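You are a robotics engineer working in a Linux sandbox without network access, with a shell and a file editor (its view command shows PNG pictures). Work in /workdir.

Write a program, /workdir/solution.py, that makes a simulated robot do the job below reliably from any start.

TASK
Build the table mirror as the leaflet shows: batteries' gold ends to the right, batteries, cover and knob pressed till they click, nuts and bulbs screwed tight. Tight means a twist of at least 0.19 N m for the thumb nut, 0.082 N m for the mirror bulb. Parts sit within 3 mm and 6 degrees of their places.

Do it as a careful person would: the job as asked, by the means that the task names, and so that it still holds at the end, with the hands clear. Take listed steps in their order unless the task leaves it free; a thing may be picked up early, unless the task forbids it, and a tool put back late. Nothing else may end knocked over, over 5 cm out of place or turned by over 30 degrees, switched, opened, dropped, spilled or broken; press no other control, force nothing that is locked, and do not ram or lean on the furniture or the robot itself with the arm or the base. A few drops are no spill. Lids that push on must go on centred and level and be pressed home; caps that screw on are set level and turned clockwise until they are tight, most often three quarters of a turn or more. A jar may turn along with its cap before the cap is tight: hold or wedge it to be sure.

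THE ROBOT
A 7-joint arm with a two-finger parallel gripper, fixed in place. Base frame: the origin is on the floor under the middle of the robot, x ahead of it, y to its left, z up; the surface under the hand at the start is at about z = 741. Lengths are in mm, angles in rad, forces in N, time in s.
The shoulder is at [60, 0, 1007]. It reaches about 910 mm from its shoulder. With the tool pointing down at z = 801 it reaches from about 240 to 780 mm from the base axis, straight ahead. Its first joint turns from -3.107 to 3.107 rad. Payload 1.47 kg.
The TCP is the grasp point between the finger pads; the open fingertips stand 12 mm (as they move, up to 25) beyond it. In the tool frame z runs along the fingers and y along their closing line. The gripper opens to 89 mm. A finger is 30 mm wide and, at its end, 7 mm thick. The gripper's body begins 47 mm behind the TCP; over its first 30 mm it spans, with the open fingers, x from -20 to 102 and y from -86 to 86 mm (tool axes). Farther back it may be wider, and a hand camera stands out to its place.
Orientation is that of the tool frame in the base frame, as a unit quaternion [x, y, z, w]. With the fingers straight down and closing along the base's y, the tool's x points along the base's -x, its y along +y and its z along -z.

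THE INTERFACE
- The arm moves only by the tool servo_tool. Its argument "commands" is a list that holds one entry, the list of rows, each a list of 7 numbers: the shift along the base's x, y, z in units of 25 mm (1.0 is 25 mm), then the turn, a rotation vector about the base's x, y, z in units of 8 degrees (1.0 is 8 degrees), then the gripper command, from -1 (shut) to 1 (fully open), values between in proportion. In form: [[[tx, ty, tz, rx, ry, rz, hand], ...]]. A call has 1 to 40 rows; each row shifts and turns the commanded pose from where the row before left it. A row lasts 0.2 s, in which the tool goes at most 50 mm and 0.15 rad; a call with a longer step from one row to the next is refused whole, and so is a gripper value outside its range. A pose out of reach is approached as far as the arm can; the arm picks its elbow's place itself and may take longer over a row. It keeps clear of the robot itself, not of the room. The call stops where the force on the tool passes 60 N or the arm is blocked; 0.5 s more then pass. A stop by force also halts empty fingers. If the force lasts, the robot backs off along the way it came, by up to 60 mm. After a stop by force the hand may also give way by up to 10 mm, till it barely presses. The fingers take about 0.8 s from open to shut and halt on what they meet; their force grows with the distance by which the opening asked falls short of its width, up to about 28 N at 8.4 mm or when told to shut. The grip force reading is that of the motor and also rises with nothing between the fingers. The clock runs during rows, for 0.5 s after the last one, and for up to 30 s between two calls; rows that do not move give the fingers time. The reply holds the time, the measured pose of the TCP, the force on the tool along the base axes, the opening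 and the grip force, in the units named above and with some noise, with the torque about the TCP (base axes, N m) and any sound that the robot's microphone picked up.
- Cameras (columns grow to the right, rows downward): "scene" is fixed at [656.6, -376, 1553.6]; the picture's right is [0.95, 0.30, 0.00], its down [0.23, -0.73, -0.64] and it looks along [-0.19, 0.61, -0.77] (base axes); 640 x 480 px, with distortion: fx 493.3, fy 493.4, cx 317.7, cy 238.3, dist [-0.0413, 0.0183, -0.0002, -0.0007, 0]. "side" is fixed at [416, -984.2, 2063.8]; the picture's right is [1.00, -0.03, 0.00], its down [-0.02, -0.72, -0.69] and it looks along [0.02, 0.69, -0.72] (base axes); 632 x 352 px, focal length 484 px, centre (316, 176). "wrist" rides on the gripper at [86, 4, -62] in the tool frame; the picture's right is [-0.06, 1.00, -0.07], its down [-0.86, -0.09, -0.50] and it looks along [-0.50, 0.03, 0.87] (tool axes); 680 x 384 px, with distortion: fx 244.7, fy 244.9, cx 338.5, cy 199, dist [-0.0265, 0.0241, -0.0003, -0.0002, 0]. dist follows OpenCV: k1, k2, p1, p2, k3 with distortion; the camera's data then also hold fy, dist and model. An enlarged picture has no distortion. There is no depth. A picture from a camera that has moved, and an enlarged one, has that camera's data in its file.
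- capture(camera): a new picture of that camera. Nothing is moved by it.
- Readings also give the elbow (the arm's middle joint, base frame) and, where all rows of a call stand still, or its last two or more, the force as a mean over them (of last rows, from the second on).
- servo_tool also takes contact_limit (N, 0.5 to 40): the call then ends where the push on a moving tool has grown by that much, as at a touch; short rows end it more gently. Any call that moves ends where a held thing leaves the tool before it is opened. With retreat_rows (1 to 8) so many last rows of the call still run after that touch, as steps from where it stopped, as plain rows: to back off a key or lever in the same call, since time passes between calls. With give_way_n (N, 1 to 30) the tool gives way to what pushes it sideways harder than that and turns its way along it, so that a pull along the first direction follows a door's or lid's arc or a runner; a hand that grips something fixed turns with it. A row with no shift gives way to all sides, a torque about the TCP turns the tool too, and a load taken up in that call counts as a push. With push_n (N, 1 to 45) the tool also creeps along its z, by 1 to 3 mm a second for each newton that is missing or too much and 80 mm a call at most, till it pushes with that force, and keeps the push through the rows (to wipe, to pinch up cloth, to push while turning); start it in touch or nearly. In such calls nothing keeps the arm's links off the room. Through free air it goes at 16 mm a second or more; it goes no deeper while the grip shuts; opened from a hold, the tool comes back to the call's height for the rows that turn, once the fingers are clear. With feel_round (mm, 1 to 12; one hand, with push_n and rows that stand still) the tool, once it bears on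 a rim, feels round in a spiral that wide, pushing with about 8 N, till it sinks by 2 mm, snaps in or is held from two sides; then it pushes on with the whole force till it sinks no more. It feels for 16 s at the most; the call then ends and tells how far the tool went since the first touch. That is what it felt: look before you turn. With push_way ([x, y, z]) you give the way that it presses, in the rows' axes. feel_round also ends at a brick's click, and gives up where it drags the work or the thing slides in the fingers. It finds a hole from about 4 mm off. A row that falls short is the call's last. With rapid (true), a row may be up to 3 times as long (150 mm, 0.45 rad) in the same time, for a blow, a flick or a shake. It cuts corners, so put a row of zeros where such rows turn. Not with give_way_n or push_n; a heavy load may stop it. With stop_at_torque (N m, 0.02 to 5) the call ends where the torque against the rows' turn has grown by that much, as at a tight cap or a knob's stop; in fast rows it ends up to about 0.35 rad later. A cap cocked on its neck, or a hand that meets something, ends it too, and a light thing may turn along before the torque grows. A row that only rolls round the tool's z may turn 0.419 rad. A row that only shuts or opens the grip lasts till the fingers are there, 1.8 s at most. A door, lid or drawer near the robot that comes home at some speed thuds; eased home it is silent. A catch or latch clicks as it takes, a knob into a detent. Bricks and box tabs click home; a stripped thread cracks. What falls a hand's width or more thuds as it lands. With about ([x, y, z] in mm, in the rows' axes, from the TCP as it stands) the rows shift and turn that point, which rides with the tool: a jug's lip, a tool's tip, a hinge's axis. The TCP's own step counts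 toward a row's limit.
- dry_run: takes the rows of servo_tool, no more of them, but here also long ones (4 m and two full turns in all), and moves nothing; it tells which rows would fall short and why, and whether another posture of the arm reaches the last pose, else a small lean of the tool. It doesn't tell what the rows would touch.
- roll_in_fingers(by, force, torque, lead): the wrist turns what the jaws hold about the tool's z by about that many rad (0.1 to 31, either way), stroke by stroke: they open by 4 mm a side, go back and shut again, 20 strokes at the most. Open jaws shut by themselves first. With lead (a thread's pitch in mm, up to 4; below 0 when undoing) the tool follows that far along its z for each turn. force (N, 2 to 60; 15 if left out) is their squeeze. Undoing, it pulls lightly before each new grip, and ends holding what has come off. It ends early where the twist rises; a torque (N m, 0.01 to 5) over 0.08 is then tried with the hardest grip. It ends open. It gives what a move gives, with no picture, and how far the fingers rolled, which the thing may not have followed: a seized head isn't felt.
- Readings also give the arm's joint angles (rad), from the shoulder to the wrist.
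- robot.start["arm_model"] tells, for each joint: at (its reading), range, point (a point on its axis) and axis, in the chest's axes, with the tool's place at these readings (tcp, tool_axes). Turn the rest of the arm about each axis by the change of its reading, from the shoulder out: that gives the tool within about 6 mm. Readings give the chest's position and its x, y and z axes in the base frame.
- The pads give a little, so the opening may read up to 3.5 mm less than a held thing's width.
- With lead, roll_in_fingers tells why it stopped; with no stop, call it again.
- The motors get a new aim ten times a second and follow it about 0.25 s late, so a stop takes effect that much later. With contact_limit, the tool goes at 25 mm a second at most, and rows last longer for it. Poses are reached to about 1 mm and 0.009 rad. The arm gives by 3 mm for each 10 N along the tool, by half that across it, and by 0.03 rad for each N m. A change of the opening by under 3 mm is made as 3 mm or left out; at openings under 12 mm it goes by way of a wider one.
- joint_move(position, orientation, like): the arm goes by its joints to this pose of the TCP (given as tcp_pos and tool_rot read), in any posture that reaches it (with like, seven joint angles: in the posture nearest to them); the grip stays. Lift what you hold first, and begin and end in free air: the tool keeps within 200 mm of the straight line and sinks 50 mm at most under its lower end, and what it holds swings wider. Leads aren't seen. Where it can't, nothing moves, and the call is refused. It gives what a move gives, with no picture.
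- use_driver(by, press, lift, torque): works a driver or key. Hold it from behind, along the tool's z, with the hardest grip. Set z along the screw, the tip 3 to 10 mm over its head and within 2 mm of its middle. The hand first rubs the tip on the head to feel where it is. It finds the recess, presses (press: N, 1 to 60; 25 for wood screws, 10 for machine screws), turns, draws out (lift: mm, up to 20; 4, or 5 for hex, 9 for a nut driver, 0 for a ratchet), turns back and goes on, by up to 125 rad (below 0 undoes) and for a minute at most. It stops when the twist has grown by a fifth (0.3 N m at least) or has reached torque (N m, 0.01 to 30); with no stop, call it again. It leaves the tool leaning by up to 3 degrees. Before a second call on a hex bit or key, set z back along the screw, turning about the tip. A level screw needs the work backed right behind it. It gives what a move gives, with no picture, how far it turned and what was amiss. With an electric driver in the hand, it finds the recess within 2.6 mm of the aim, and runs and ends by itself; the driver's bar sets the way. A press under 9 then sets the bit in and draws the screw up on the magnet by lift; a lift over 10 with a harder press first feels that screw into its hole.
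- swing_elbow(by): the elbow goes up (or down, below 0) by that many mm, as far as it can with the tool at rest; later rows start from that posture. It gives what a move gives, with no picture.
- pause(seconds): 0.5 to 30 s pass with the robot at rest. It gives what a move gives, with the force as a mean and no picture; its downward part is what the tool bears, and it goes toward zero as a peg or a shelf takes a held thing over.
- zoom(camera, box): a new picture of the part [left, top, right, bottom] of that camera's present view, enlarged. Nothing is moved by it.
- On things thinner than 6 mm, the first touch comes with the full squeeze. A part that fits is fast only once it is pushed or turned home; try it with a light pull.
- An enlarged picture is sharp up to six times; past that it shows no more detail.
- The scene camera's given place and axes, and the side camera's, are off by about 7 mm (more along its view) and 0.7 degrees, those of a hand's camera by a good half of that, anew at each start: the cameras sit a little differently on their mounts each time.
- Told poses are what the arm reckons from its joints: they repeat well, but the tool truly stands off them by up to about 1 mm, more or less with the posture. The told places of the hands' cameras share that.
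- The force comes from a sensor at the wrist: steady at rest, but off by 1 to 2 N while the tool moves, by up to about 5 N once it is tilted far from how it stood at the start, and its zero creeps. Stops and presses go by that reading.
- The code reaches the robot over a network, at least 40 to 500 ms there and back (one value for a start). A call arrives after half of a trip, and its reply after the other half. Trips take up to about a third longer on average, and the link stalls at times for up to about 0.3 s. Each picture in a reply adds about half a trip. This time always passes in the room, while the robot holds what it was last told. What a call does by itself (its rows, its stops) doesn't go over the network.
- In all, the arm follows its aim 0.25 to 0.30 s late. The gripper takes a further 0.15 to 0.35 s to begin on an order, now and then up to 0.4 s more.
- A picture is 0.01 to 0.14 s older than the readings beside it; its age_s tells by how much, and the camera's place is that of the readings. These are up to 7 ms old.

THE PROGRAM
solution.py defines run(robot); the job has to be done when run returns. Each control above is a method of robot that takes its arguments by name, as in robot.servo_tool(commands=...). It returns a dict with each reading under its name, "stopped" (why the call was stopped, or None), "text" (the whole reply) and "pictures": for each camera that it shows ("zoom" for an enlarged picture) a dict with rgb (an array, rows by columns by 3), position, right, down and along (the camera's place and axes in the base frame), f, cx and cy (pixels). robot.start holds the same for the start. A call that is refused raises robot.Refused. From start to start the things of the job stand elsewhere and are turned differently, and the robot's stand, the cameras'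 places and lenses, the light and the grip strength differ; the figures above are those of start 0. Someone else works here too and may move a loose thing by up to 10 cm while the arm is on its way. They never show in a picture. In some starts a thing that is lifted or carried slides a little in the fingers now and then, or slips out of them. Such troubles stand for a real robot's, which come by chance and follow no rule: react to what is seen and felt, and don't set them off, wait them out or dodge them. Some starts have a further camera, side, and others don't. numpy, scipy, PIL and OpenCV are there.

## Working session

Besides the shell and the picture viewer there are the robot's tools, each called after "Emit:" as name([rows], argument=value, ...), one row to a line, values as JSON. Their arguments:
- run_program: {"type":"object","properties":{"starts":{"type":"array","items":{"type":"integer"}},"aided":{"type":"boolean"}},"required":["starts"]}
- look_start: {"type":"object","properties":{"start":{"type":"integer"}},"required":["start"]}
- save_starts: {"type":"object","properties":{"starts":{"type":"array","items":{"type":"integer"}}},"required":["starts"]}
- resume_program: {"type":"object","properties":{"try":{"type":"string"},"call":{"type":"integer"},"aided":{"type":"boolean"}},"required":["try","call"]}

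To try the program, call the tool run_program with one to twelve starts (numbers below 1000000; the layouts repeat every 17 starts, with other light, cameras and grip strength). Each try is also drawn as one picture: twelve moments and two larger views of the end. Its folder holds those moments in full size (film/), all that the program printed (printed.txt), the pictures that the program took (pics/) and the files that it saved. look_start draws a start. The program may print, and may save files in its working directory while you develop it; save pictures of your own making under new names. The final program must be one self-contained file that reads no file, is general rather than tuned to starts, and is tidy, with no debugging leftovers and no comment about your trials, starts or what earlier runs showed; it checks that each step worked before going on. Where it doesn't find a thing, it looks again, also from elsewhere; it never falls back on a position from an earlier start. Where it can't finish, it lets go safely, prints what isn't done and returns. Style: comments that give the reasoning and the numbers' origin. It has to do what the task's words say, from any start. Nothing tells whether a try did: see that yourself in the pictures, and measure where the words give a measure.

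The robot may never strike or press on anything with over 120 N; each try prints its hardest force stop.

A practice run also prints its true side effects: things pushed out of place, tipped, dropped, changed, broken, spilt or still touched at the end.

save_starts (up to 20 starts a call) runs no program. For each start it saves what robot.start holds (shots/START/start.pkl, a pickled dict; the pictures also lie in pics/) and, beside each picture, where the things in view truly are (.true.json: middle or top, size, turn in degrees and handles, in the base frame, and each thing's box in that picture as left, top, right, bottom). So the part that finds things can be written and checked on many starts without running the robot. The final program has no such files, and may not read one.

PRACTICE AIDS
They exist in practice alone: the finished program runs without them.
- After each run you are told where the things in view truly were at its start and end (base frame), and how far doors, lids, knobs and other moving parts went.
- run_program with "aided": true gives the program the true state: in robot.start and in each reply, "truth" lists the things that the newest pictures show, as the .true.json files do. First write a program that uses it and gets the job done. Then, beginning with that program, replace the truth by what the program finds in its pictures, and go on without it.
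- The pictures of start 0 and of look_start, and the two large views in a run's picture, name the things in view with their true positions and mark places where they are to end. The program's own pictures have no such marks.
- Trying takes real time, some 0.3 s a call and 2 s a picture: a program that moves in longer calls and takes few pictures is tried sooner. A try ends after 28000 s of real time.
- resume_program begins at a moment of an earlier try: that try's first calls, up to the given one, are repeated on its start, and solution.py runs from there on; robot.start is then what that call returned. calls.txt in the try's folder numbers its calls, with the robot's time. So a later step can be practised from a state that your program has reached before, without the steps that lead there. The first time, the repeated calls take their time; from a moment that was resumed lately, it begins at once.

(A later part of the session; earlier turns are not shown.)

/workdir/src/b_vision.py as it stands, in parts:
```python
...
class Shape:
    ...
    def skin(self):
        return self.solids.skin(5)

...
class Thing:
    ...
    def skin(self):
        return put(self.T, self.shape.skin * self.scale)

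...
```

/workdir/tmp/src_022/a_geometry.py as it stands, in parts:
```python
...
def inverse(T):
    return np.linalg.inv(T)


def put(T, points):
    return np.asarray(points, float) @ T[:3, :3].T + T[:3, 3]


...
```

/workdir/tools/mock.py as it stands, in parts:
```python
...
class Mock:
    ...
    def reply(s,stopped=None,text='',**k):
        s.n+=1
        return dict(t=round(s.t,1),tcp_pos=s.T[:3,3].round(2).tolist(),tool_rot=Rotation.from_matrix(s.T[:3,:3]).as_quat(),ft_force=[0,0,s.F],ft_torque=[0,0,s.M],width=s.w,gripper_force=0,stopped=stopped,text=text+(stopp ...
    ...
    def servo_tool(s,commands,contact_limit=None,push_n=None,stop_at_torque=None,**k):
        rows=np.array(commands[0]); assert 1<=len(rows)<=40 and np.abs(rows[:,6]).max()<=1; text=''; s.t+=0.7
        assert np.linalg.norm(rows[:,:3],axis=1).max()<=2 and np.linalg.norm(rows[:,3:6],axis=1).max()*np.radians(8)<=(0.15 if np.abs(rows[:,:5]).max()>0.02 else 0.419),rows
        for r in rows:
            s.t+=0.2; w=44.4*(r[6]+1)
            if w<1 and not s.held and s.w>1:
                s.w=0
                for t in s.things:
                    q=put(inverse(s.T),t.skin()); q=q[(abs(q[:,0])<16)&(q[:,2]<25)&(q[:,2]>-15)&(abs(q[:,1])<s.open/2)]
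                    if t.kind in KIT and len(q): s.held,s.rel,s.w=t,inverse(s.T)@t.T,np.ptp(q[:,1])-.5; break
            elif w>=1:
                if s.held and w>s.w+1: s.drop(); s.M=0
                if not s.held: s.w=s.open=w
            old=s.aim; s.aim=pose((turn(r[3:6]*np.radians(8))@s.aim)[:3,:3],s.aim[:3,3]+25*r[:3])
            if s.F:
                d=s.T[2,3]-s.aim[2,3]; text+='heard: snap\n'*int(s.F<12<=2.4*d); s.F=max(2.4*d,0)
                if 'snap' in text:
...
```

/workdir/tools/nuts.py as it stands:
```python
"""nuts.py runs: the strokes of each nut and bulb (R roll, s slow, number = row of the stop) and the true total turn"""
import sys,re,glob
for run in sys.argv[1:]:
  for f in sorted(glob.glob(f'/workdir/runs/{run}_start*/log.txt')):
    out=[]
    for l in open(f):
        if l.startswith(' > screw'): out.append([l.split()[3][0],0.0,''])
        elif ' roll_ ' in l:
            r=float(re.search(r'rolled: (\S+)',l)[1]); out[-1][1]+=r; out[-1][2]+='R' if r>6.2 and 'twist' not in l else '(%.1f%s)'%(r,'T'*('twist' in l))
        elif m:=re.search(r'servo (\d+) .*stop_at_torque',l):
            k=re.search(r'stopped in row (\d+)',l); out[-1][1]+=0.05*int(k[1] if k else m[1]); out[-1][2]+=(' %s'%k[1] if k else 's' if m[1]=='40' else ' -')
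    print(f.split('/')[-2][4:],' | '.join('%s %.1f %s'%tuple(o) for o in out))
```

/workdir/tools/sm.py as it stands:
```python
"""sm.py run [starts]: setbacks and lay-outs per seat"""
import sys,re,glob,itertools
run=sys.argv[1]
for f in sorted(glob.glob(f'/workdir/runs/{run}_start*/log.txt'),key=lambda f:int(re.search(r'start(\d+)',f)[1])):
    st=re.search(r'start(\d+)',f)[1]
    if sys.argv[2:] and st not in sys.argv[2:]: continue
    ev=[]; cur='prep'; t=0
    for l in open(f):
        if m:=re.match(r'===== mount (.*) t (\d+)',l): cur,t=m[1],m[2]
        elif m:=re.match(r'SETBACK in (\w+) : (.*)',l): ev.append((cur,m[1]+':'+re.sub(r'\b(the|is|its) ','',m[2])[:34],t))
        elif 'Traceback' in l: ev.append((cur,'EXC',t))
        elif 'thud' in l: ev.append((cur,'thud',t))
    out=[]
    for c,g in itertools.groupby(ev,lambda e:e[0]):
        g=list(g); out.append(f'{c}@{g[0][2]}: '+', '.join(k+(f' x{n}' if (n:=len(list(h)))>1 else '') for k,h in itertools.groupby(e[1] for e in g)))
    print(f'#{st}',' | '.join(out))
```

```bash
cd /workdir && python3 - <<'EOF'
s=open('tools/mock.py').read()
s=s.replace("for t in s.things:\n                    q=put(inverse(s.T),t.skin())","for t in sorted(s.things,key=lambda t:np.linalg.norm(t.middle-put(s.T,20*Z))):\n                    q=put(inverse(s.T),t.skin())")
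open('tools/mock.py','w').write(s)
EOF
timeout 280 python3 tools/mock.py 10 2>&1 | tail -4
```

```text
gave up middle bulb
gave up right bulb
The table mirror is built.
10 sim 12147 calls 4917 cpu 97 lay {} {'screw : the left nut does not screw down': 5, 'screw : the right nut does not screw down': 5, 'screw : the left bulb does not screw down': 5, 'screw : the middle bulb does not screw down': 5, 'screw : the right bulb does not screw down': 5}
```

```bash
cd /workdir && python3 - <<'EOF'
s=open('tools/mock.py').read()
s=s.replace("            if s.F:\n                d=","            if stop_at_torque and s.held: s.aim=s.T; return s.reply('stopped in row 1: the torque')\n            if s.held and len(rows)==1 and r[5]<0: s.M+=0.1\n            if s.F:\n                d=")
open('tools/mock.py','w').write(s)
EOF
timeout 280 python3 tools/mock.py 10 2>&1 | tail -4;  SLIP=0.01 timeout 250 python3 tools/mock.py 3 2>&1 | tail -4 | cut -c1-600
```

```text
gave up middle bulb
gave up right bulb
The table mirror is built.
10 sim 14932 calls 3478 cpu 52 lay {} {'screw : the left bulb does not screw down': 5, 'screw : the middle bulb does not screw down': 5, 'screw : the right bulb does not screw down': 5}
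The table mirror is built.
3 sim 902 calls 418 cpu 22 lay {} {}
```

Emit:
run_program(starts=[74,76,77,80,81,83,89,90,92,99,135], aided=true)

```text
start 74: the program ran to its end; ended at 1838 s after 993 calls; force stops 0; side effects: none; picture: runs/024_start74/film.png
truly, at the start (base frame, mm): table mirror base middle [417.0, 290.0, 838.0], turned -43.0 degrees; grooved pillar middle [116.0, 506.0, 810.0], turned -35.0 degrees; grooved pillar middle [168.0, 412.0, 810.0], turned -55.0 degrees; mirror pane middle [195.0, 522.0, 807.0], turned 137.0 degrees; light bar middle [90.0, 401.0, 765.0], turned -50.0 degrees; brush cup middle [666.0, -34.0, 771.0], turned -60.0 degrees; battery middle [534.0, 141.0, 749.0], turned 47.0 degrees; battery middle [539.0, 72.0, 749.0], turned 68.0 degrees; battery cover middle [604.0, 32.0, 749.0], turned 149.0 degrees; thumb nut middle [581.0, 123.0, 749.0], turned 148.0 degrees; thumb nut middle [659.0, 128.0, 749.0], turned -68.0 degrees; mirror bulb middle [608.0, 220.0, 774.0], turned 137.0 degrees; mirror bulb middle [711.0, 85.0, 756.0], turned 48.0 degrees; mirror bulb middle [794.0, 138.0, 750.0], turned -140.0 degrees; dimmer knob middle [723.0, 11.0, 751.0], turned 87.0 degrees; mirror frame tray middle [135.0, 459.0, 751.0], turned -43.0 degrees
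truly, at the end (base frame, mm): table mirror base middle [417.0, 291.0, 838.0], turned -43.0 degrees; grooved pillar middle [524.0, 254.0, 838.0], turned 137.0 degrees; grooved pillar middle [374.0, 395.0, 838.0], turned -43.0 degrees; mirror pane middle [448.0, 325.0, 840.0], turned 137.0 degrees; light bar middle [449.0, 325.0, 921.0], turned -43.0 degrees; brush cup middle [330.0, 329.0, 798.0], turned 44.0 degrees; battery middle [409.0, 282.0, 756.0], turned -43.0 degrees; battery middle [389.0, 260.0, 756.0], turned -43.0 degrees; battery cover middle [399.0, 271.0, 777.0], turned 137.0 degrees; thumb nut middle [372.0, 397.0, 930.0], turned 129.0 degrees; thumb nut middle [526.0, 253.0, 930.0], turned -51.0 degrees; mirror bulb middle [408.0, 363.0, 957.0], turned -142.0 degrees; mirror bulb middle [449.0, 325.0, 957.0], turned 140.0 degrees; mirror bulb middle [489.0, 288.0, 957.0], turned 146.0 degrees; dimmer knob middle [462.0, 207.0, 778.0], turned -98.0 degrees
The table mirror is built.

start 76: the program ran to its end; ended at 1367 s after 1366 calls; force stops 0; side effects: none; picture: runs/024_start76/film.png
truly, at the start (base frame, mm): table mirror base middle [405.0, 416.0, 843.0], turned -24.0 degrees; grooved pillar middle [125.0, 609.0, 818.0], turned -56.0 degrees; grooved pillar middle [184.0, 560.0, 818.0], turned -29.0 degrees; mirror pane middle [193.0, 637.0, 814.0], turned 149.0 degrees; light bar middle [123.0, 521.0, 776.0], turned 144.0 degrees; brush cup middle [641.0, 83.0, 781.0], turned 42.0 degrees; battery middle [583.0, 241.0, 761.0], turned 59.0 degrees; battery middle [640.0, 257.0, 761.0], turned -169.0 degrees; battery cover middle [610.0, 155.0, 761.0], turned -152.0 degrees; thumb nut middle [626.0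, 311.0, 761.0], turned 23.0 degrees; thumb nut middle [666.0, 201.0, 761.0], turned 96.0 degrees; mirror bulb middle [638.0, 384.0, 762.0], turned 154.0 degrees; mirror bulb middle [743.0, 336.0, 762.0], turned -80.0 degrees; mirror bulb middle [777.0, 138.0, 769.0], turned -124.0 degrees; dimmer knob middle [727.0, 126.0, 762.0], turned -93.0 degrees; mirror frame tray middle [152.0, 568.0, 762.0], turned -31.0 degrees
truly, at the end (base frame, mm): table mirror base middle [405.0, 417.0, 843.0], turned -24.0 degrees; grooved pillar middle [510.0, 417.0, 843.0], turned 156.0 degrees; grooved pillar middle [334.0, 495.0, 843.0], turned -24.0 degrees; mirror pane middle [163.0, 585.0, 774.0], turned 148.0 degrees; light bar middle [120.0, 517.0, 776.0], turned 145.0 degrees; brush cup middle [641.0, 83.0, 781.0], turned 42.0 degrees; battery middle [400.0, 406.0, 769.0], turned -22.0 degrees; battery middle [389.0, 381.0, 768.0], turned -23.0 degrees; battery cover middle [395.0, 393.0, 787.0], turned -24.0 degrees; thumb nut middle [626.0, 311.0, 761.0], turned 23.0 degrees; thumb nut middle [666.0, 201.0, 761.0], turned 96.0 degrees; mirror bulb middle [638.0, 384.0, 762.0], turned 154.0 degrees; mirror bulb middle [743.0, 336.0, 762.0], turned -80.0 degrees; mirror bulb middle [777.0, 138.0, 769.0], turned -124.0 degrees; dimmer knob middle [727.0, 126.0, 762.0], turned -93.0 degrees
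Stopped, since no pane is to be found.

start 77: the program ran to its end; ended at 1580 s after 934 calls; force stops 0; side effects: none; picture: runs/024_start77/film.png
truly, at the start (base frame, mm): table mirror base middle [483.0, -35.0, 843.0], turned -101.0 degrees; grooved pillar middle [426.0, 320.0, 816.0], turned -84.0 degrees; grooved pillar middle [409.0, 202.0, 816.0], turned -84.0 degrees; mirror pane middle [491.0, 279.0, 813.0], turned 99.0 degrees; light bar middle [350.0, 252.0, 772.0], turned 99.0 degrees; brush cup middle [362.0, -432.0, 778.0], turned 28.0 degrees; battery middle [420.0, -267.0, 756.0], turned 12.0 degrees; battery middle [374.0, -264.0, 760.0], turned 87.0 degrees; battery cover middle [395.0, -352.0, 756.0], turned 130.0 degrees; thumb nut middle [459.0, -235.0, 756.0], turned 46.0 degrees; thumb nut middle [460.0, -436.0, 756.0], turned -176.0 degrees; mirror bulb middle [528.0, -272.0, 784.0], turned -72.0 degrees; mirror bulb middle [525.0, -349.0, 784.0], turned 100.0 degrees; mirror bulb middle [521.0, -427.0, 784.0], turned -125.0 degrees; dimmer knob middle [453.0, -317.0, 758.0], turned 165.0 degrees; bulb and battery tray middle [447.0, -346.0, 754.0], turned -93.0 degrees
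truly, at the end (base frame, mm): table mirror base middle [484.0, -36.0, 843.0], turned -101.0 degrees; grooved pillar middle [510.0, -144.0, 843.0], turned 79.0 degrees; grooved pillar middle [548.0, 56.0, 843.0], turned -101.0 degrees; mirror pane middle [528.0, -44.0, 845.0], turned 79.0 degrees; light bar middle [529.0, -44.0, 926.0], turned 79.0 degrees; brush cup middle [470.0, 57.0, 805.0], turned -150.0 degrees; battery middle [472.0, -33.0, 765.0], turned -101.0 degrees; battery middle [443.0, -28.0, 764.0], turned -101.0 degrees; battery cover middle [458.0, -31.0, 784.0], turned 79.0 degrees; thumb nut middle [548.0, 58.0, 934.0], turned -43.0 degrees; thumb nut middle [510.0, -146.0, 934.0], turned 119.0 degrees; mirror bulb middle [539.0, 9.0, 960.0], turned -94.0 degrees; mirror bulb middle [529.0, -44.0, 960.0], turned 72.0 degrees; mirror bulb middle [519.0, -97.0, 960.0], turned -158.0 degrees; dimmer knob middle [437.0, -116.0, 785.0], turned -91.0 degrees; bulb and battery tray middle [447.0, -346.0, 754.0], turned -93.0 degrees
The table mirror is built.

start 80: the program ran to its end; ended at 2155 s after 920 calls; force stops 0; side effects: none; picture: runs/024_start80/film.png
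truly, at the start (base frame, mm): table mirror base middle [470.0, 221.0, 834.0], turned -82.0 degrees; grooved pillar middle [261.0, 502.0, 809.0], turned -72.0 degrees; grooved pillar middle [320.0, 402.0, 809.0], turned -55.0 degrees; mirror pane middle [326.0, 496.0, 806.0], turned 124.0 degrees; light bar middle [207.0, 417.0, 768.0], turned 124.0 degrees; brush cup middle [634.0, -131.0, 773.0], turned 43.0 degrees; battery middle [567.0, 3.0, 757.0], turned 118.0 degrees; battery middle [528.0, -17.0, 757.0], turned 118.0 degrees; battery cover middle [581.0, -82.0, 753.0], turned -72.0 degrees; thumb nut middle [677.0, -66.0, 753.0], turned -155.0 degrees; thumb nut middle [633.0, -47.0, 753.0], turned 71.0 degrees; mirror bulb middle [618.0, 123.0, 758.0], turned 15.0 degrees; mirror bulb middle [703.0, 43.0, 787.0], turned 152.0 degrees; mirror bulb middle [725.0, -78.0, 779.0], turned -33.0 degrees; dimmer knob middle [619.0, 25.0, 754.0], turned -178.0 degrees; mirror frame tray middle [260.0, 452.0, 754.0], turned -56.0 degrees
truly, at the end (base frame, mm): table mirror base middle [470.0, 222.0, 834.0], turned -81.0 degrees; grooved pillar middle [528.0, 135.0, 834.0], turned 99.0 degrees; grooved pillar middle [498.0, 323.0, 834.0], turned -81.0 degrees; mirror pane middle [513.0, 228.0, 836.0], turned 99.0 degrees; light bar middle [513.0, 229.0, 912.0], turned 99.0 degrees; brush cup middle [428.0, 299.0, 798.0], turned -175.0 degrees; battery middle [458.0, 220.0, 761.0], turned -81.0 degrees; battery middle [432.0, 216.0, 760.0], turned -81.0 degrees; battery cover middle [445.0, 218.0, 778.0], turned -81.0 degrees; thumb nut middle [528.0, 133.0, 920.0], turned 60.0 degrees; thumb nut middle [497.0, 325.0, 920.0], turned -98.0 degrees; mirror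 bulb middle [521.0, 179.0, 944.0], turned 70.0 degrees; mirror bulb middle [505.0, 279.0, 944.0], turned -143.0 degrees; mirror bulb middle [513.0, 229.0, 944.0], turned 37.0 degrees; dimmer knob middle [454.0, 136.0, 780.0], turned -80.0 degrees
The table mirror is built.

start 81: the program ran to its end; ended at 1853 s after 949 calls; force stops 0; side effects: none; picture: runs/024_start81/film.png
truly, at the start (base frame, mm): table mirror base middle [449.0, -69.0, 833.0], turned -80.0 degrees; grooved pillar middle [415.0, 301.0, 805.0], turned -102.0 degrees; grooved pillar middle [398.0, 161.0, 805.0], turned -110.0 degrees; mirror pane middle [469.0, 242.0, 802.0], turned 87.0 degrees; light bar middle [310.0, 260.0, 761.0], turned -92.0 degrees; brush cup middle [417.0, -486.0, 766.0], turned -169.0 degrees; battery middle [401.0, -311.0, 744.0], turned 13.0 degrees; battery middle [357.0, -331.0, 744.0], turned 97.0 degrees; battery cover middle [403.0, -404.0, 745.0], turned -128.0 degrees; thumb nut middle [474.0, -317.0, 745.0], turned 63.0 degrees; thumb nut middle [485.0, -484.0, 745.0], turned -79.0 degrees; mirror bulb middle [530.0, -297.0, 773.0], turned -134.0 degrees; mirror bulb middle [541.0, -375.0, 773.0], turned -160.0 degrees; mirror bulb middle [640.0, -490.0, 745.0], turned 1.0 degrees; dimmer knob middle [496.0, -354.0, 746.0], turned -98.0 degrees; bulb and battery tray middle [463.0, -385.0, 742.0], turned -83.0 degrees
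truly, at the end (base frame, mm): table mirror base middle [449.0, -68.0, 833.0], turned -80.0 degrees; grooved pillar middle [513.0, -161.0, 833.0], turned 98.0 degrees; grooved pillar middle [477.0, 42.0, 833.0], turned -78.0 degrees; mirror pane middle [496.0, -60.0, 835.0], turned 100.0 degrees; light bar middle [495.0, -60.0, 916.0], turned -80.0 degrees; brush cup middle [403.0, 14.0, 793.0], turned 47.0 degrees; battery middle [437.0, -70.0, 752.0], turned -81.0 degrees; battery middle [408.0, -75.0, 752.0], turned -79.0 degrees; battery cover middle [422.0, -72.0, 772.0], turned -80.0 degrees; thumb nut middle [477.0, 44.0, 925.0], turned -65.0 degrees; thumb nut middle [513.0, -163.0, 925.0], turned -122.0 degrees; mirror bulb middle [486.0, -6.0, 952.0], turned 150.0 degrees; mirror bulb middle [495.0, -60.0, 952.0], turned 132.0 degrees; mirror bulb middle [505.0, -114.0, 952.0], turned 65.0 degrees; dimmer knob middle [434.0, -161.0, 774.0], turned 90.0 degrees; bulb and battery tray middle [463.0, -385.0, 742.0], turned -83.0 degrees
The table mirror is built.

start 83: the program ran to its end; ended at 1871 s after 989 calls; force stops 0; side effects: none; picture: runs/024_start83/film.png
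truly, at the start (base frame, mm): table mirror base middle [519.0, -51.0, 826.0], turned -97.0 degrees; grooved pillar middle [358.0, 289.0, 801.0], turned -82.0 degrees; grooved pillar middle [394.0, 211.0, 801.0], turned -84.0 degrees; mirror pane middle [449.0, 256.0, 799.0], turned 100.0 degrees; light bar middle [319.0, 235.0, 762.0], turned -74.0 degrees; brush cup middle [451.0, -495.0, 766.0], turned -90.0 degrees; battery middle [471.0, -313.0, 747.0], turned 91.0 degrees; battery middle [409.0, -326.0, 747.0], turned -138.0 degrees; battery cover middle [452.0, -415.0, 747.0], turned -158.0 degrees; thumb nut middle [511.0, -292.0, 747.0], turned 63.0 degrees; thumb nut middle [517.0, -354.0, 747.0], turned 167.0 degrees; mirror bulb middle [516.0, -328.0, 756.0], turned 63.0 degrees; mirror bulb middle [563.0, -361.0, 772.0], turned 167.0 degrees; mirror bulb middle [574.0, -471.0, 754.0], turned -88.0 degrees; dimmer knob middle [502.0, -478.0, 748.0], turned -13.0 degrees; bulb and battery tray middle [494.0, -378.0, 745.0], turned -76.0 degrees
truly, at the end (base frame, mm): table mirror base middle [522.0, -54.0, 826.0], turned -96.0 degrees; grooved pillar middle [553.0, -150.0, 826.0], turned 84.0 degrees; grooved pillar middle [573.0, 33.0, 826.0], turned -96.0 degrees; mirror pane middle [564.0, -58.0, 828.0], turned 84.0 degrees; light bar middle [563.0, -59.0, 900.0], turned -96.0 degrees; brush cup middle [503.0, 28.0, 791.0], turned 37.0 degrees; battery middle [510.0, -53.0, 754.0], turned -95.0 degrees; battery middle [484.0, -50.0, 754.0], turned -96.0 degrees; battery cover middle [497.0, -51.0, 772.0], turned -96.0 degrees; thumb nut middle [573.0, 35.0, 908.0], turned 0.0 degrees; thumb nut middle [553.0, -152.0, 908.0], turned 44.0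 degrees; mirror bulb middle [563.0, -59.0, 932.0], turned 90.0 degrees; mirror bulb middle [568.0, -11.0, 932.0], turned -109.0 degrees; mirror bulb middle [558.0, -108.0, 932.0], turned -97.0 degrees; dimmer knob middle [485.0, -130.0, 773.0], turned 90.0 degrees
The table mirror is built.

start 89: the program ran to its end; ended at 2002 s after 1011 calls; force stops 0; side effects: none; picture: runs/024_start89/film.png
truly, at the start (base frame, mm): table mirror base middle [453.0, 282.0, 837.0], turned -67.0 degrees; grooved pillar middle [203.0, 588.0, 809.0], turned -64.0 degrees; grooved pillar middle [291.0, 459.0, 809.0], turned -49.0 degrees; mirror pane middle [327.0, 575.0, 806.0], turned 125.0 degrees; light bar middle [198.0, 497.0, 763.0], turned 129.0 degrees; brush cup middle [612.0, -128.0, 769.0], turned -50.0 degrees; battery middle [544.0, 39.0, 751.0], turned -54.0 degrees; battery middle [647.0, 28.0, 747.0], turned -73.0 degrees; battery cover middle [551.0, -42.0, 747.0], turned 22.0 degrees; thumb nut middle [558.0, 103.0, 747.0], turned 154.0 degrees; thumb nut middle [685.0, -41.0, 747.0], turned 88.0 degrees; mirror bulb middle [598.0, 140.0, 772.0], turned -77.0 degrees; mirror bulb middle [729.0, 100.0, 748.0], turned 33.0 degrees; mirror bulb middle [741.0, -67.0, 754.0], turned 120.0 degrees; dimmer knob middle [663.0, -90.0, 748.0], turned -3.0 degrees
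truly, at the end (base frame, mm): table mirror base middle [453.0, 282.0, 837.0], turned -67.0 degrees; grooved pillar middle [538.0, 204.0, 837.0], turned 113.0 degrees; grooved pillar middle [455.0, 396.0, 837.0], turned -67.0 degrees; mirror pane middle [497.0, 301.0, 839.0], turned -67.0 degrees; light bar middle [497.0, 301.0, 922.0], turned 113.0 degrees; brush cup middle [387.0, 352.0, 797.0], turned 118.0 degrees; battery middle [442.0, 277.0, 754.0], turned -66.0 degrees; battery middle [414.0, 265.0, 754.0], turned -67.0 degrees; battery cover middle [428.0, 271.0, 775.0], turned 114.0 degrees; thumb nut middle [454.0, 399.0, 931.0], turned -161.0 degrees; thumb nut middle [539.0, 202.0, 931.0], turned -34.0 degrees; mirror bulb middle [475.0, 352.0, 958.0], turned -108.0 degrees; mirror bulb middle [497.0, 301.0, 958.0], turned 117.0 degrees; mirror bulb middle [518.0, 250.0, 958.0], turned -174.0 degrees; dimmer knob middle [460.0, 186.0, 777.0], turned 2.0 degrees; bulb and battery tray middle [618.0, -6.0, 745.0], turned -54.0 degrees
The table mirror is built.

start 90: the program ran to its end; ended at 2121 s after 973 calls; force stops 0; side effects: none; picture: runs/024_start90/film.png
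truly, at the start (base frame, mm): table mirror base middle [327.0, 448.0, 836.0], turned -19.0 degrees; grooved pillar middle [-16.0, 638.0, 810.0], turned -36.0 degrees; grooved pillar middle [73.0, 585.0, 810.0], turned -38.0 degrees; mirror pane middle [79.0, 682.0, 807.0], turned 146.0 degrees; light bar middle [-4.0, 559.0, 767.0], turned 155.0 degrees; brush cup middle [616.0, 141.0, 772.0], turned 13.0 degrees; battery middle [479.0, 243.0, 755.0], turned 152.0 degrees; battery middle [453.0, 195.0, 751.0], turned -133.0 degrees; battery cover middle [542.0, 177.0, 751.0], turned 25.0 degrees; thumb nut middle [625.0, 239.0, 751.0], turned -129.0 degrees; thumb nut middle [571.0, 249.0, 751.0], turned 36.0 degrees; mirror bulb middle [495.0, 360.0, 758.0], turned -31.0 degrees; mirror bulb middle [596.0, 301.0, 778.0], turned 162.0 degrees; mirror bulb middle [710.0, 274.0, 775.0], turned 104.0 degrees; dimmer knob middle [498.0, 297.0, 753.0], turned -65.0 degrees; bulb and battery tray middle [560.0, 234.0, 749.0], turned -28.0 degrees
truly, at the end (base frame, mm): table mirror base middle [329.0, 449.0, 836.0], turned -20.0 degrees; grooved pillar middle [438.0, 457.0, 836.0], turned 161.0 degrees; grooved pillar middle [251.0, 525.0, 836.0], turned -20.0 degrees; mirror pane middle [343.0, 491.0, 838.0], turned -20.0 degrees; light bar middle [344.0, 491.0, 917.0], turned 160.0 degrees; brush cup middle [237.0, 450.0, 798.0], turned 155.0 degrees; battery middle [324.0, 438.0, 758.0], turned -20.0 degrees; battery middle [315.0, 411.0, 759.0], turned -20.0 degrees; battery cover middle [320.0, 425.0, 778.0], turned -20.0 degrees; thumb nut middle [439.0, 456.0, 926.0], turned 141.0 degrees; thumb nut middle [249.0, 526.0, 926.0], turned -24.0 degrees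; mirror bulb middle [394.0, 472.0, 951.0], turned -167.0 degrees; mirror bulb middle [295.0, 509.0, 951.0], turned -127.0 degrees; mirror bulb middle [344.0, 491.0, 951.0], turned 166.0 degrees; dimmer knob middle [399.0, 391.0, 779.0], turned 125.0 degrees; table mirror leaflet middle [588.0, 539.0, 872.0], turned -39.0 degrees
The table mirror is built.

start 92: the program ran to its end; ended at 1860 s after 884 calls; force stops 0; side effects: none; picture: runs/024_start92/film.png
truly, at the start (base frame, mm): table mirror base middle [441.0, 287.0, 839.0], turned -126.0 degrees; grooved pillar middle [106.0, 571.0, 812.0], turned -30.0 degrees; grooved pillar middle [231.0, 507.0, 812.0], turned -46.0 degrees; mirror pane middle [207.0, 597.0, 809.0], turned 139.0 degrees; light bar middle [104.0, 493.0, 769.0], turned -39.0 degrees; brush cup middle [687.0, 28.0, 774.0], turned -116.0 degrees; battery middle [503.0, 165.0, 753.0], turned 37.0 degrees; battery middle [620.0, -17.0, 753.0], turned -140.0 degrees; battery cover middle [556.0, 34.0, 753.0], turned -120.0 degrees; thumb nut middle [566.0, 163.0, 753.0], turned 21.0 degrees; thumb nut middle [578.0, 94.0, 753.0], turned 74.0 degrees; mirror bulb middle [628.0, 56.0, 759.0], turned -74.0 degrees; mirror bulb middle [648.0, 134.0, 780.0], turned -145.0 degrees; mirror bulb middle [713.0, 108.0, 777.0], turned -35.0 degrees; dimmer knob middle [634.0, 21.0, 755.0], turned -62.0 degrees; bulb and battery tray middle [592.0, 82.0, 751.0], turned -47.0 degrees
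truly, at the end (base frame, mm): table mirror base middle [440.0, 287.0, 839.0], turned -126.0 degrees; grooved pillar middle [416.0, 180.0, 839.0], turned 54.0 degrees; grooved pillar middle [535.0, 341.0, 839.0], turned -127.0 degrees; mirror pane middle [474.0, 260.0, 841.0], turned 54.0 degrees; light bar middle [475.0, 261.0, 920.0], turned -126.0 degrees; brush cup middle [466.0, 376.0, 800.0], turned -43.0 degrees; battery middle [430.0, 295.0, 761.0], turned -126.0 degrees; battery middle [407.0, 311.0, 761.0], turned -126.0 degrees; battery cover middle [418.0, 303.0, 780.0], turned -126.0 degrees; thumb nut middle [536.0, 343.0, 929.0], turned 51.0 degrees; thumb nut middle [416.0, 178.0, 929.0], turned 2.0 degrees; mirror bulb middle [444.0, 218.0, 954.0], turned 7.0 degrees; mirror bulb middle [507.0, 303.0, 954.0], turned -162.0 degrees; mirror bulb middle [475.0, 261.0, 954.0], turned -47.0 degrees; dimmer knob middle [364.0, 235.0, 781.0], turned -5.0 degrees
The table mirror is built.

start 99: the program ran to its end; ended at 1985 s after 949 calls; force stops 0; side effects: none; picture: runs/024_start99/film.png
truly, at the start (base frame, mm): table mirror base middle [445.0, 454.0, 836.0], turned -19.0 degrees; grooved pillar middle [123.0, 646.0, 810.0], turned -46.0 degrees; grooved pillar middle [189.0, 534.0, 810.0], turned -63.0 degrees; mirror pane middle [231.0, 643.0, 807.0], turned 118.0 degrees; light bar middle [117.0, 578.0, 769.0], turned 122.0 degrees; brush cup middle [657.0, 83.0, 774.0], turned 22.0 degrees; battery middle [549.0, 202.0, 758.0], turned 141.0 degrees; battery middle [521.0, 169.0, 754.0], turned 72.0 degrees; battery cover middle [589.0, 118.0, 754.0], turned 57.0 degrees; thumb nut middle [565.0, 233.0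, 754.0], turned -92.0 degrees; thumb nut middle [604.0, 207.0, 754.0], turned 101.0 degrees; mirror bulb middle [613.0, 281.0, 780.0], turned 160.0 degrees; mirror bulb middle [670.0, 235.0, 780.0], turned -177.0 degrees; mirror bulb middle [759.0, 162.0, 777.0], turned -84.0 degrees; dimmer knob middle [688.0, 139.0, 755.0], turned -40.0 degrees; bulb and battery tray middle [623.0, 179.0, 752.0], turned -39.0 degrees
truly, at the end (base frame, mm): table mirror base middle [446.0, 455.0, 836.0], turned -19.0 degrees; grooved pillar middle [550.0, 466.0, 836.0], turned 161.0 degrees; grooved pillar middle [369.0, 527.0, 836.0], turned -18.0 degrees; mirror pane middle [460.0, 496.0, 837.0], turned 161.0 degrees; light bar middle [460.0, 496.0, 913.0], turned -19.0 degrees; brush cup middle [358.0, 454.0, 799.0], turned -126.0 degrees; battery middle [442.0, 444.0, 761.0], turned -19.0 degrees; battery middle [433.0, 419.0, 761.0], turned -19.0 degrees; battery cover middle [438.0, 431.0, 780.0], turned 162.0 degrees; thumb nut middle [367.0, 527.0, 921.0], turned 34.0 degrees; thumb nut middle [551.0, 465.0, 921.0], turned -55.0 degrees; mirror bulb middle [412.0, 513.0, 945.0], turned -159.0 degrees; mirror bulb middle [460.0, 496.0, 945.0], turned -134.0 degrees; mirror bulb middle [508.0, 480.0, 945.0], turned -16.0 degrees; dimmer knob middle [515.0, 401.0, 781.0], turned -61.0 degrees; table mirror leaflet middle [738.0, 540.0, 875.0], turned -44.0 degrees
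The table mirror is built.

start 135: the program ran to its end; ended at 1917 s after 1127 calls; force stops 0; side effects: none; picture: runs/024_start135/film.png
truly, at the start (base frame, mm): table mirror base middle [509.0, 398.0, 842.0], turned -126.0 degrees; grooved pillar middle [214.0, 627.0, 816.0], turned -23.0 degrees; grooved pillar middle [277.0, 525.0, 816.0], turned -36.0 degrees; mirror pane middle [281.0, 635.0, 813.0], turned 131.0 degrees; light bar middle [179.0, 542.0, 774.0], turned 129.0 degrees; brush cup middle [774.0, 148.0, 779.0], turned -116.0 degrees; battery middle [610.0, 227.0, 762.0], turned 146.0 degrees; battery middle [585.0, 189.0, 758.0], turned 70.0 degrees; battery cover middle [682.0, 137.0, 758.0], turned 44.0 degrees; thumb nut middle [602.0, 286.0, 758.0], turned 114.0 degrees; thumb nut middle [722.0, 181.0, 758.0], turned 41.0 degrees; mirror bulb middle [668.0, 313.0, 785.0], turned -174.0 degrees; mirror bulb middle [730.0, 271.0, 785.0], turned 120.0 degrees; mirror bulb middle [756.0, 198.0, 767.0], turned -126.0 degrees; dimmer knob middle [701.0, 221.0, 760.0], turned -99.0 degrees; bulb and battery tray middle [688.0, 210.0, 756.0], turned -34.0 degrees
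truly, at the end (base frame, mm): table mirror base middle [486.0, 380.0, 842.0], turned -125.0 degrees; grooved pillar middle [466.0, 276.0, 841.0], turned 54.0 degrees; grooved pillar middle [579.0, 434.0, 841.0], turned -125.0 degrees; mirror pane middle [523.0, 356.0, 843.0], turned 55.0 degrees; light bar middle [523.0, 355.0, 920.0], turned 54.0 degrees; brush cup middle [511.0, 467.0, 804.0], turned 138.0 degrees; battery middle [477.0, 387.0, 766.0], turned -125.0 degrees; battery middle [454.0, 403.0, 766.0], turned -126.0 degrees; battery cover middle [465.0, 395.0, 784.0], turned 57.0 degrees; thumb nut middle [580.0, 436.0, 929.0], turned -157.0 degrees; thumb nut middle [464.0, 274.0, 929.0], turned 64.0 degrees; mirror bulb middle [553.0, 397.0, 954.0], turned 161.0 degrees; mirror bulb middle [523.0, 355.0, 954.0], turned 153.0 degrees; mirror bulb middle [493.0, 313.0, 954.0], turned 108.0 degrees; dimmer knob middle [413.0, 329.0, 786.0], turned -16.0 degrees
The table mirror is built.
```

```bash
cd /workdir; rm -rf tmp/src_024; cp -r src tmp/src_024; python3 tools/sm.py 024; python3 tools/nuts.py 024
```

```text
#74 right bulb@1447: inspect:bulb no longer where it was
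#76 pane@431: lower:pane has missed grooves, inspect:pane no longer where it was, mount:no pane to be found x3
#77 cup@1432: mount:stopped in row 4: held thing left 
#80 
#81 front battery@248: inspect:battery no longer where it was, scan:arm was blocked (arm near robot's  | knob@1766: inspect:knob no longer where it was
#83 
#89 
#90 right bulb@1629: take:bulb has slipped out of fingers
#92 
#99 
#135 middle bulb@1196: thud, screw:middle bulb does not screw down, inspect:bulb no longer where it was x2
start135 n 32.3 RRRRsss 23 | n 32.5 RRRRsss 27 | b 13.2 Rsss 18 | b 2.0 s | b 13.2 Rsss 19 | b 13.2 Rsss 19
start74 n 31.8 RRRRsss 14 | n 31.8 RRRRsss 13 | b 18.2 RRss 32 | b 18.2 RRss 33 | b 18.2 RRss 33
start76 
start77 n 33.3 RRRRssss 3 | n 32.9 RRRRsss 35 | b 13.6 Rsss 26 | b 13.6 Rsss 26 | b 13.6 Rsss 26
start80 n 35.0 RRRRssss 37 | n 35.0 RRRRssss 37 | b 18.3 RRss 34 | b 18.1 RRss 31 | b 18.1 RRss 31
start81 n 32.7 RRRRsss 31 | n 32.7 RRRRsss 32 | b 14.5 RR 39 | b 14.5 RR 39 | b 14.4 RR 37
start83 n 33.9 RRRRssss 15 | n 34.0 RRRRssss 17 | b 17.9 RRss 27 | b 17.9 RRss 27 | b 18.0 RRss 29
start89 n 40.3 RRRRRssss 17 | n 40.3 RRRRRssss 17 | b 13.9 Rsss 33 | b 13.9 Rsss 33 | b 14.1 Rsss 37
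start90 n 33.4 RRRRssss 6 | n 34.9 RRRRssss 36 | b 18.3 RRss 35 | b 18.4 RRss 36 | b 18.3 RRss 34
start92 n 45.3 RRRRRRsss 33 | n 45.3 RRRRRRsss 33 | b 13.3 sRss 21 | b 13.4 Rsss 22 | b 13.3 Rsss 21
start99 n 40.9 RRRRRssss 30 | n 40.9 RRRRRssss 29 | b 18.7 RRsss 3 | b 18.7 RRsss 3 | b 18.7 RRsss 3
```

```bash
cd /workdir && wc -l src/*.py dev/*.py && ls tools && ls runs | tail -30
```

```text
   167 src/a_geometry.py
   342 src/b_vision.py
   184 src/c_shapes.py
   187 src/d_arm.py
   135 src/e_finding.py
   133 src/f_bench.py
   123 src/g_grasps.py
   186 src/h_survey.py
   232 src/i_handling.py
   332 src/j_job.py
    23 dev/aid.py
    21 dev/curve.py
     9 dev/drag.py
    98 dev/exp1.py
    18 dev/exp2.py
    27 dev/exp3.py
     6 dev/goon.py
    70 dev/log.py
     9 dev/resume.py
    15 dev/twist.py
  2317 total
ba0.py
build.py
det.py
dev.py
ed.py
errs.py
explib.py
ext.py
fr.py
lay.py
lay2.py
leaf.py
lg.py
low.py
mock.py
mont.py
nuts.py
ortho.py
panex.py
plan.py
refine.py
res.py
shares.py
show.py
sm.py
state.py
tight.py
vf.py
yaw.py
022_start75
022_start78
022_start79
022_start82
023_start73
024_start135
024_start74
024_start76
024_start77
024_start80
024_start81
024_start83
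024_start89
024_start90
024_start92
024_start99
mock_start0
mock_start1
mock_start10
mock_start14
mock_start15
mock_start16
mock_start2
mock_start3
mock_start4
mock_start5
mock_start6
mock_start7
mock_start8
mock_start9
```

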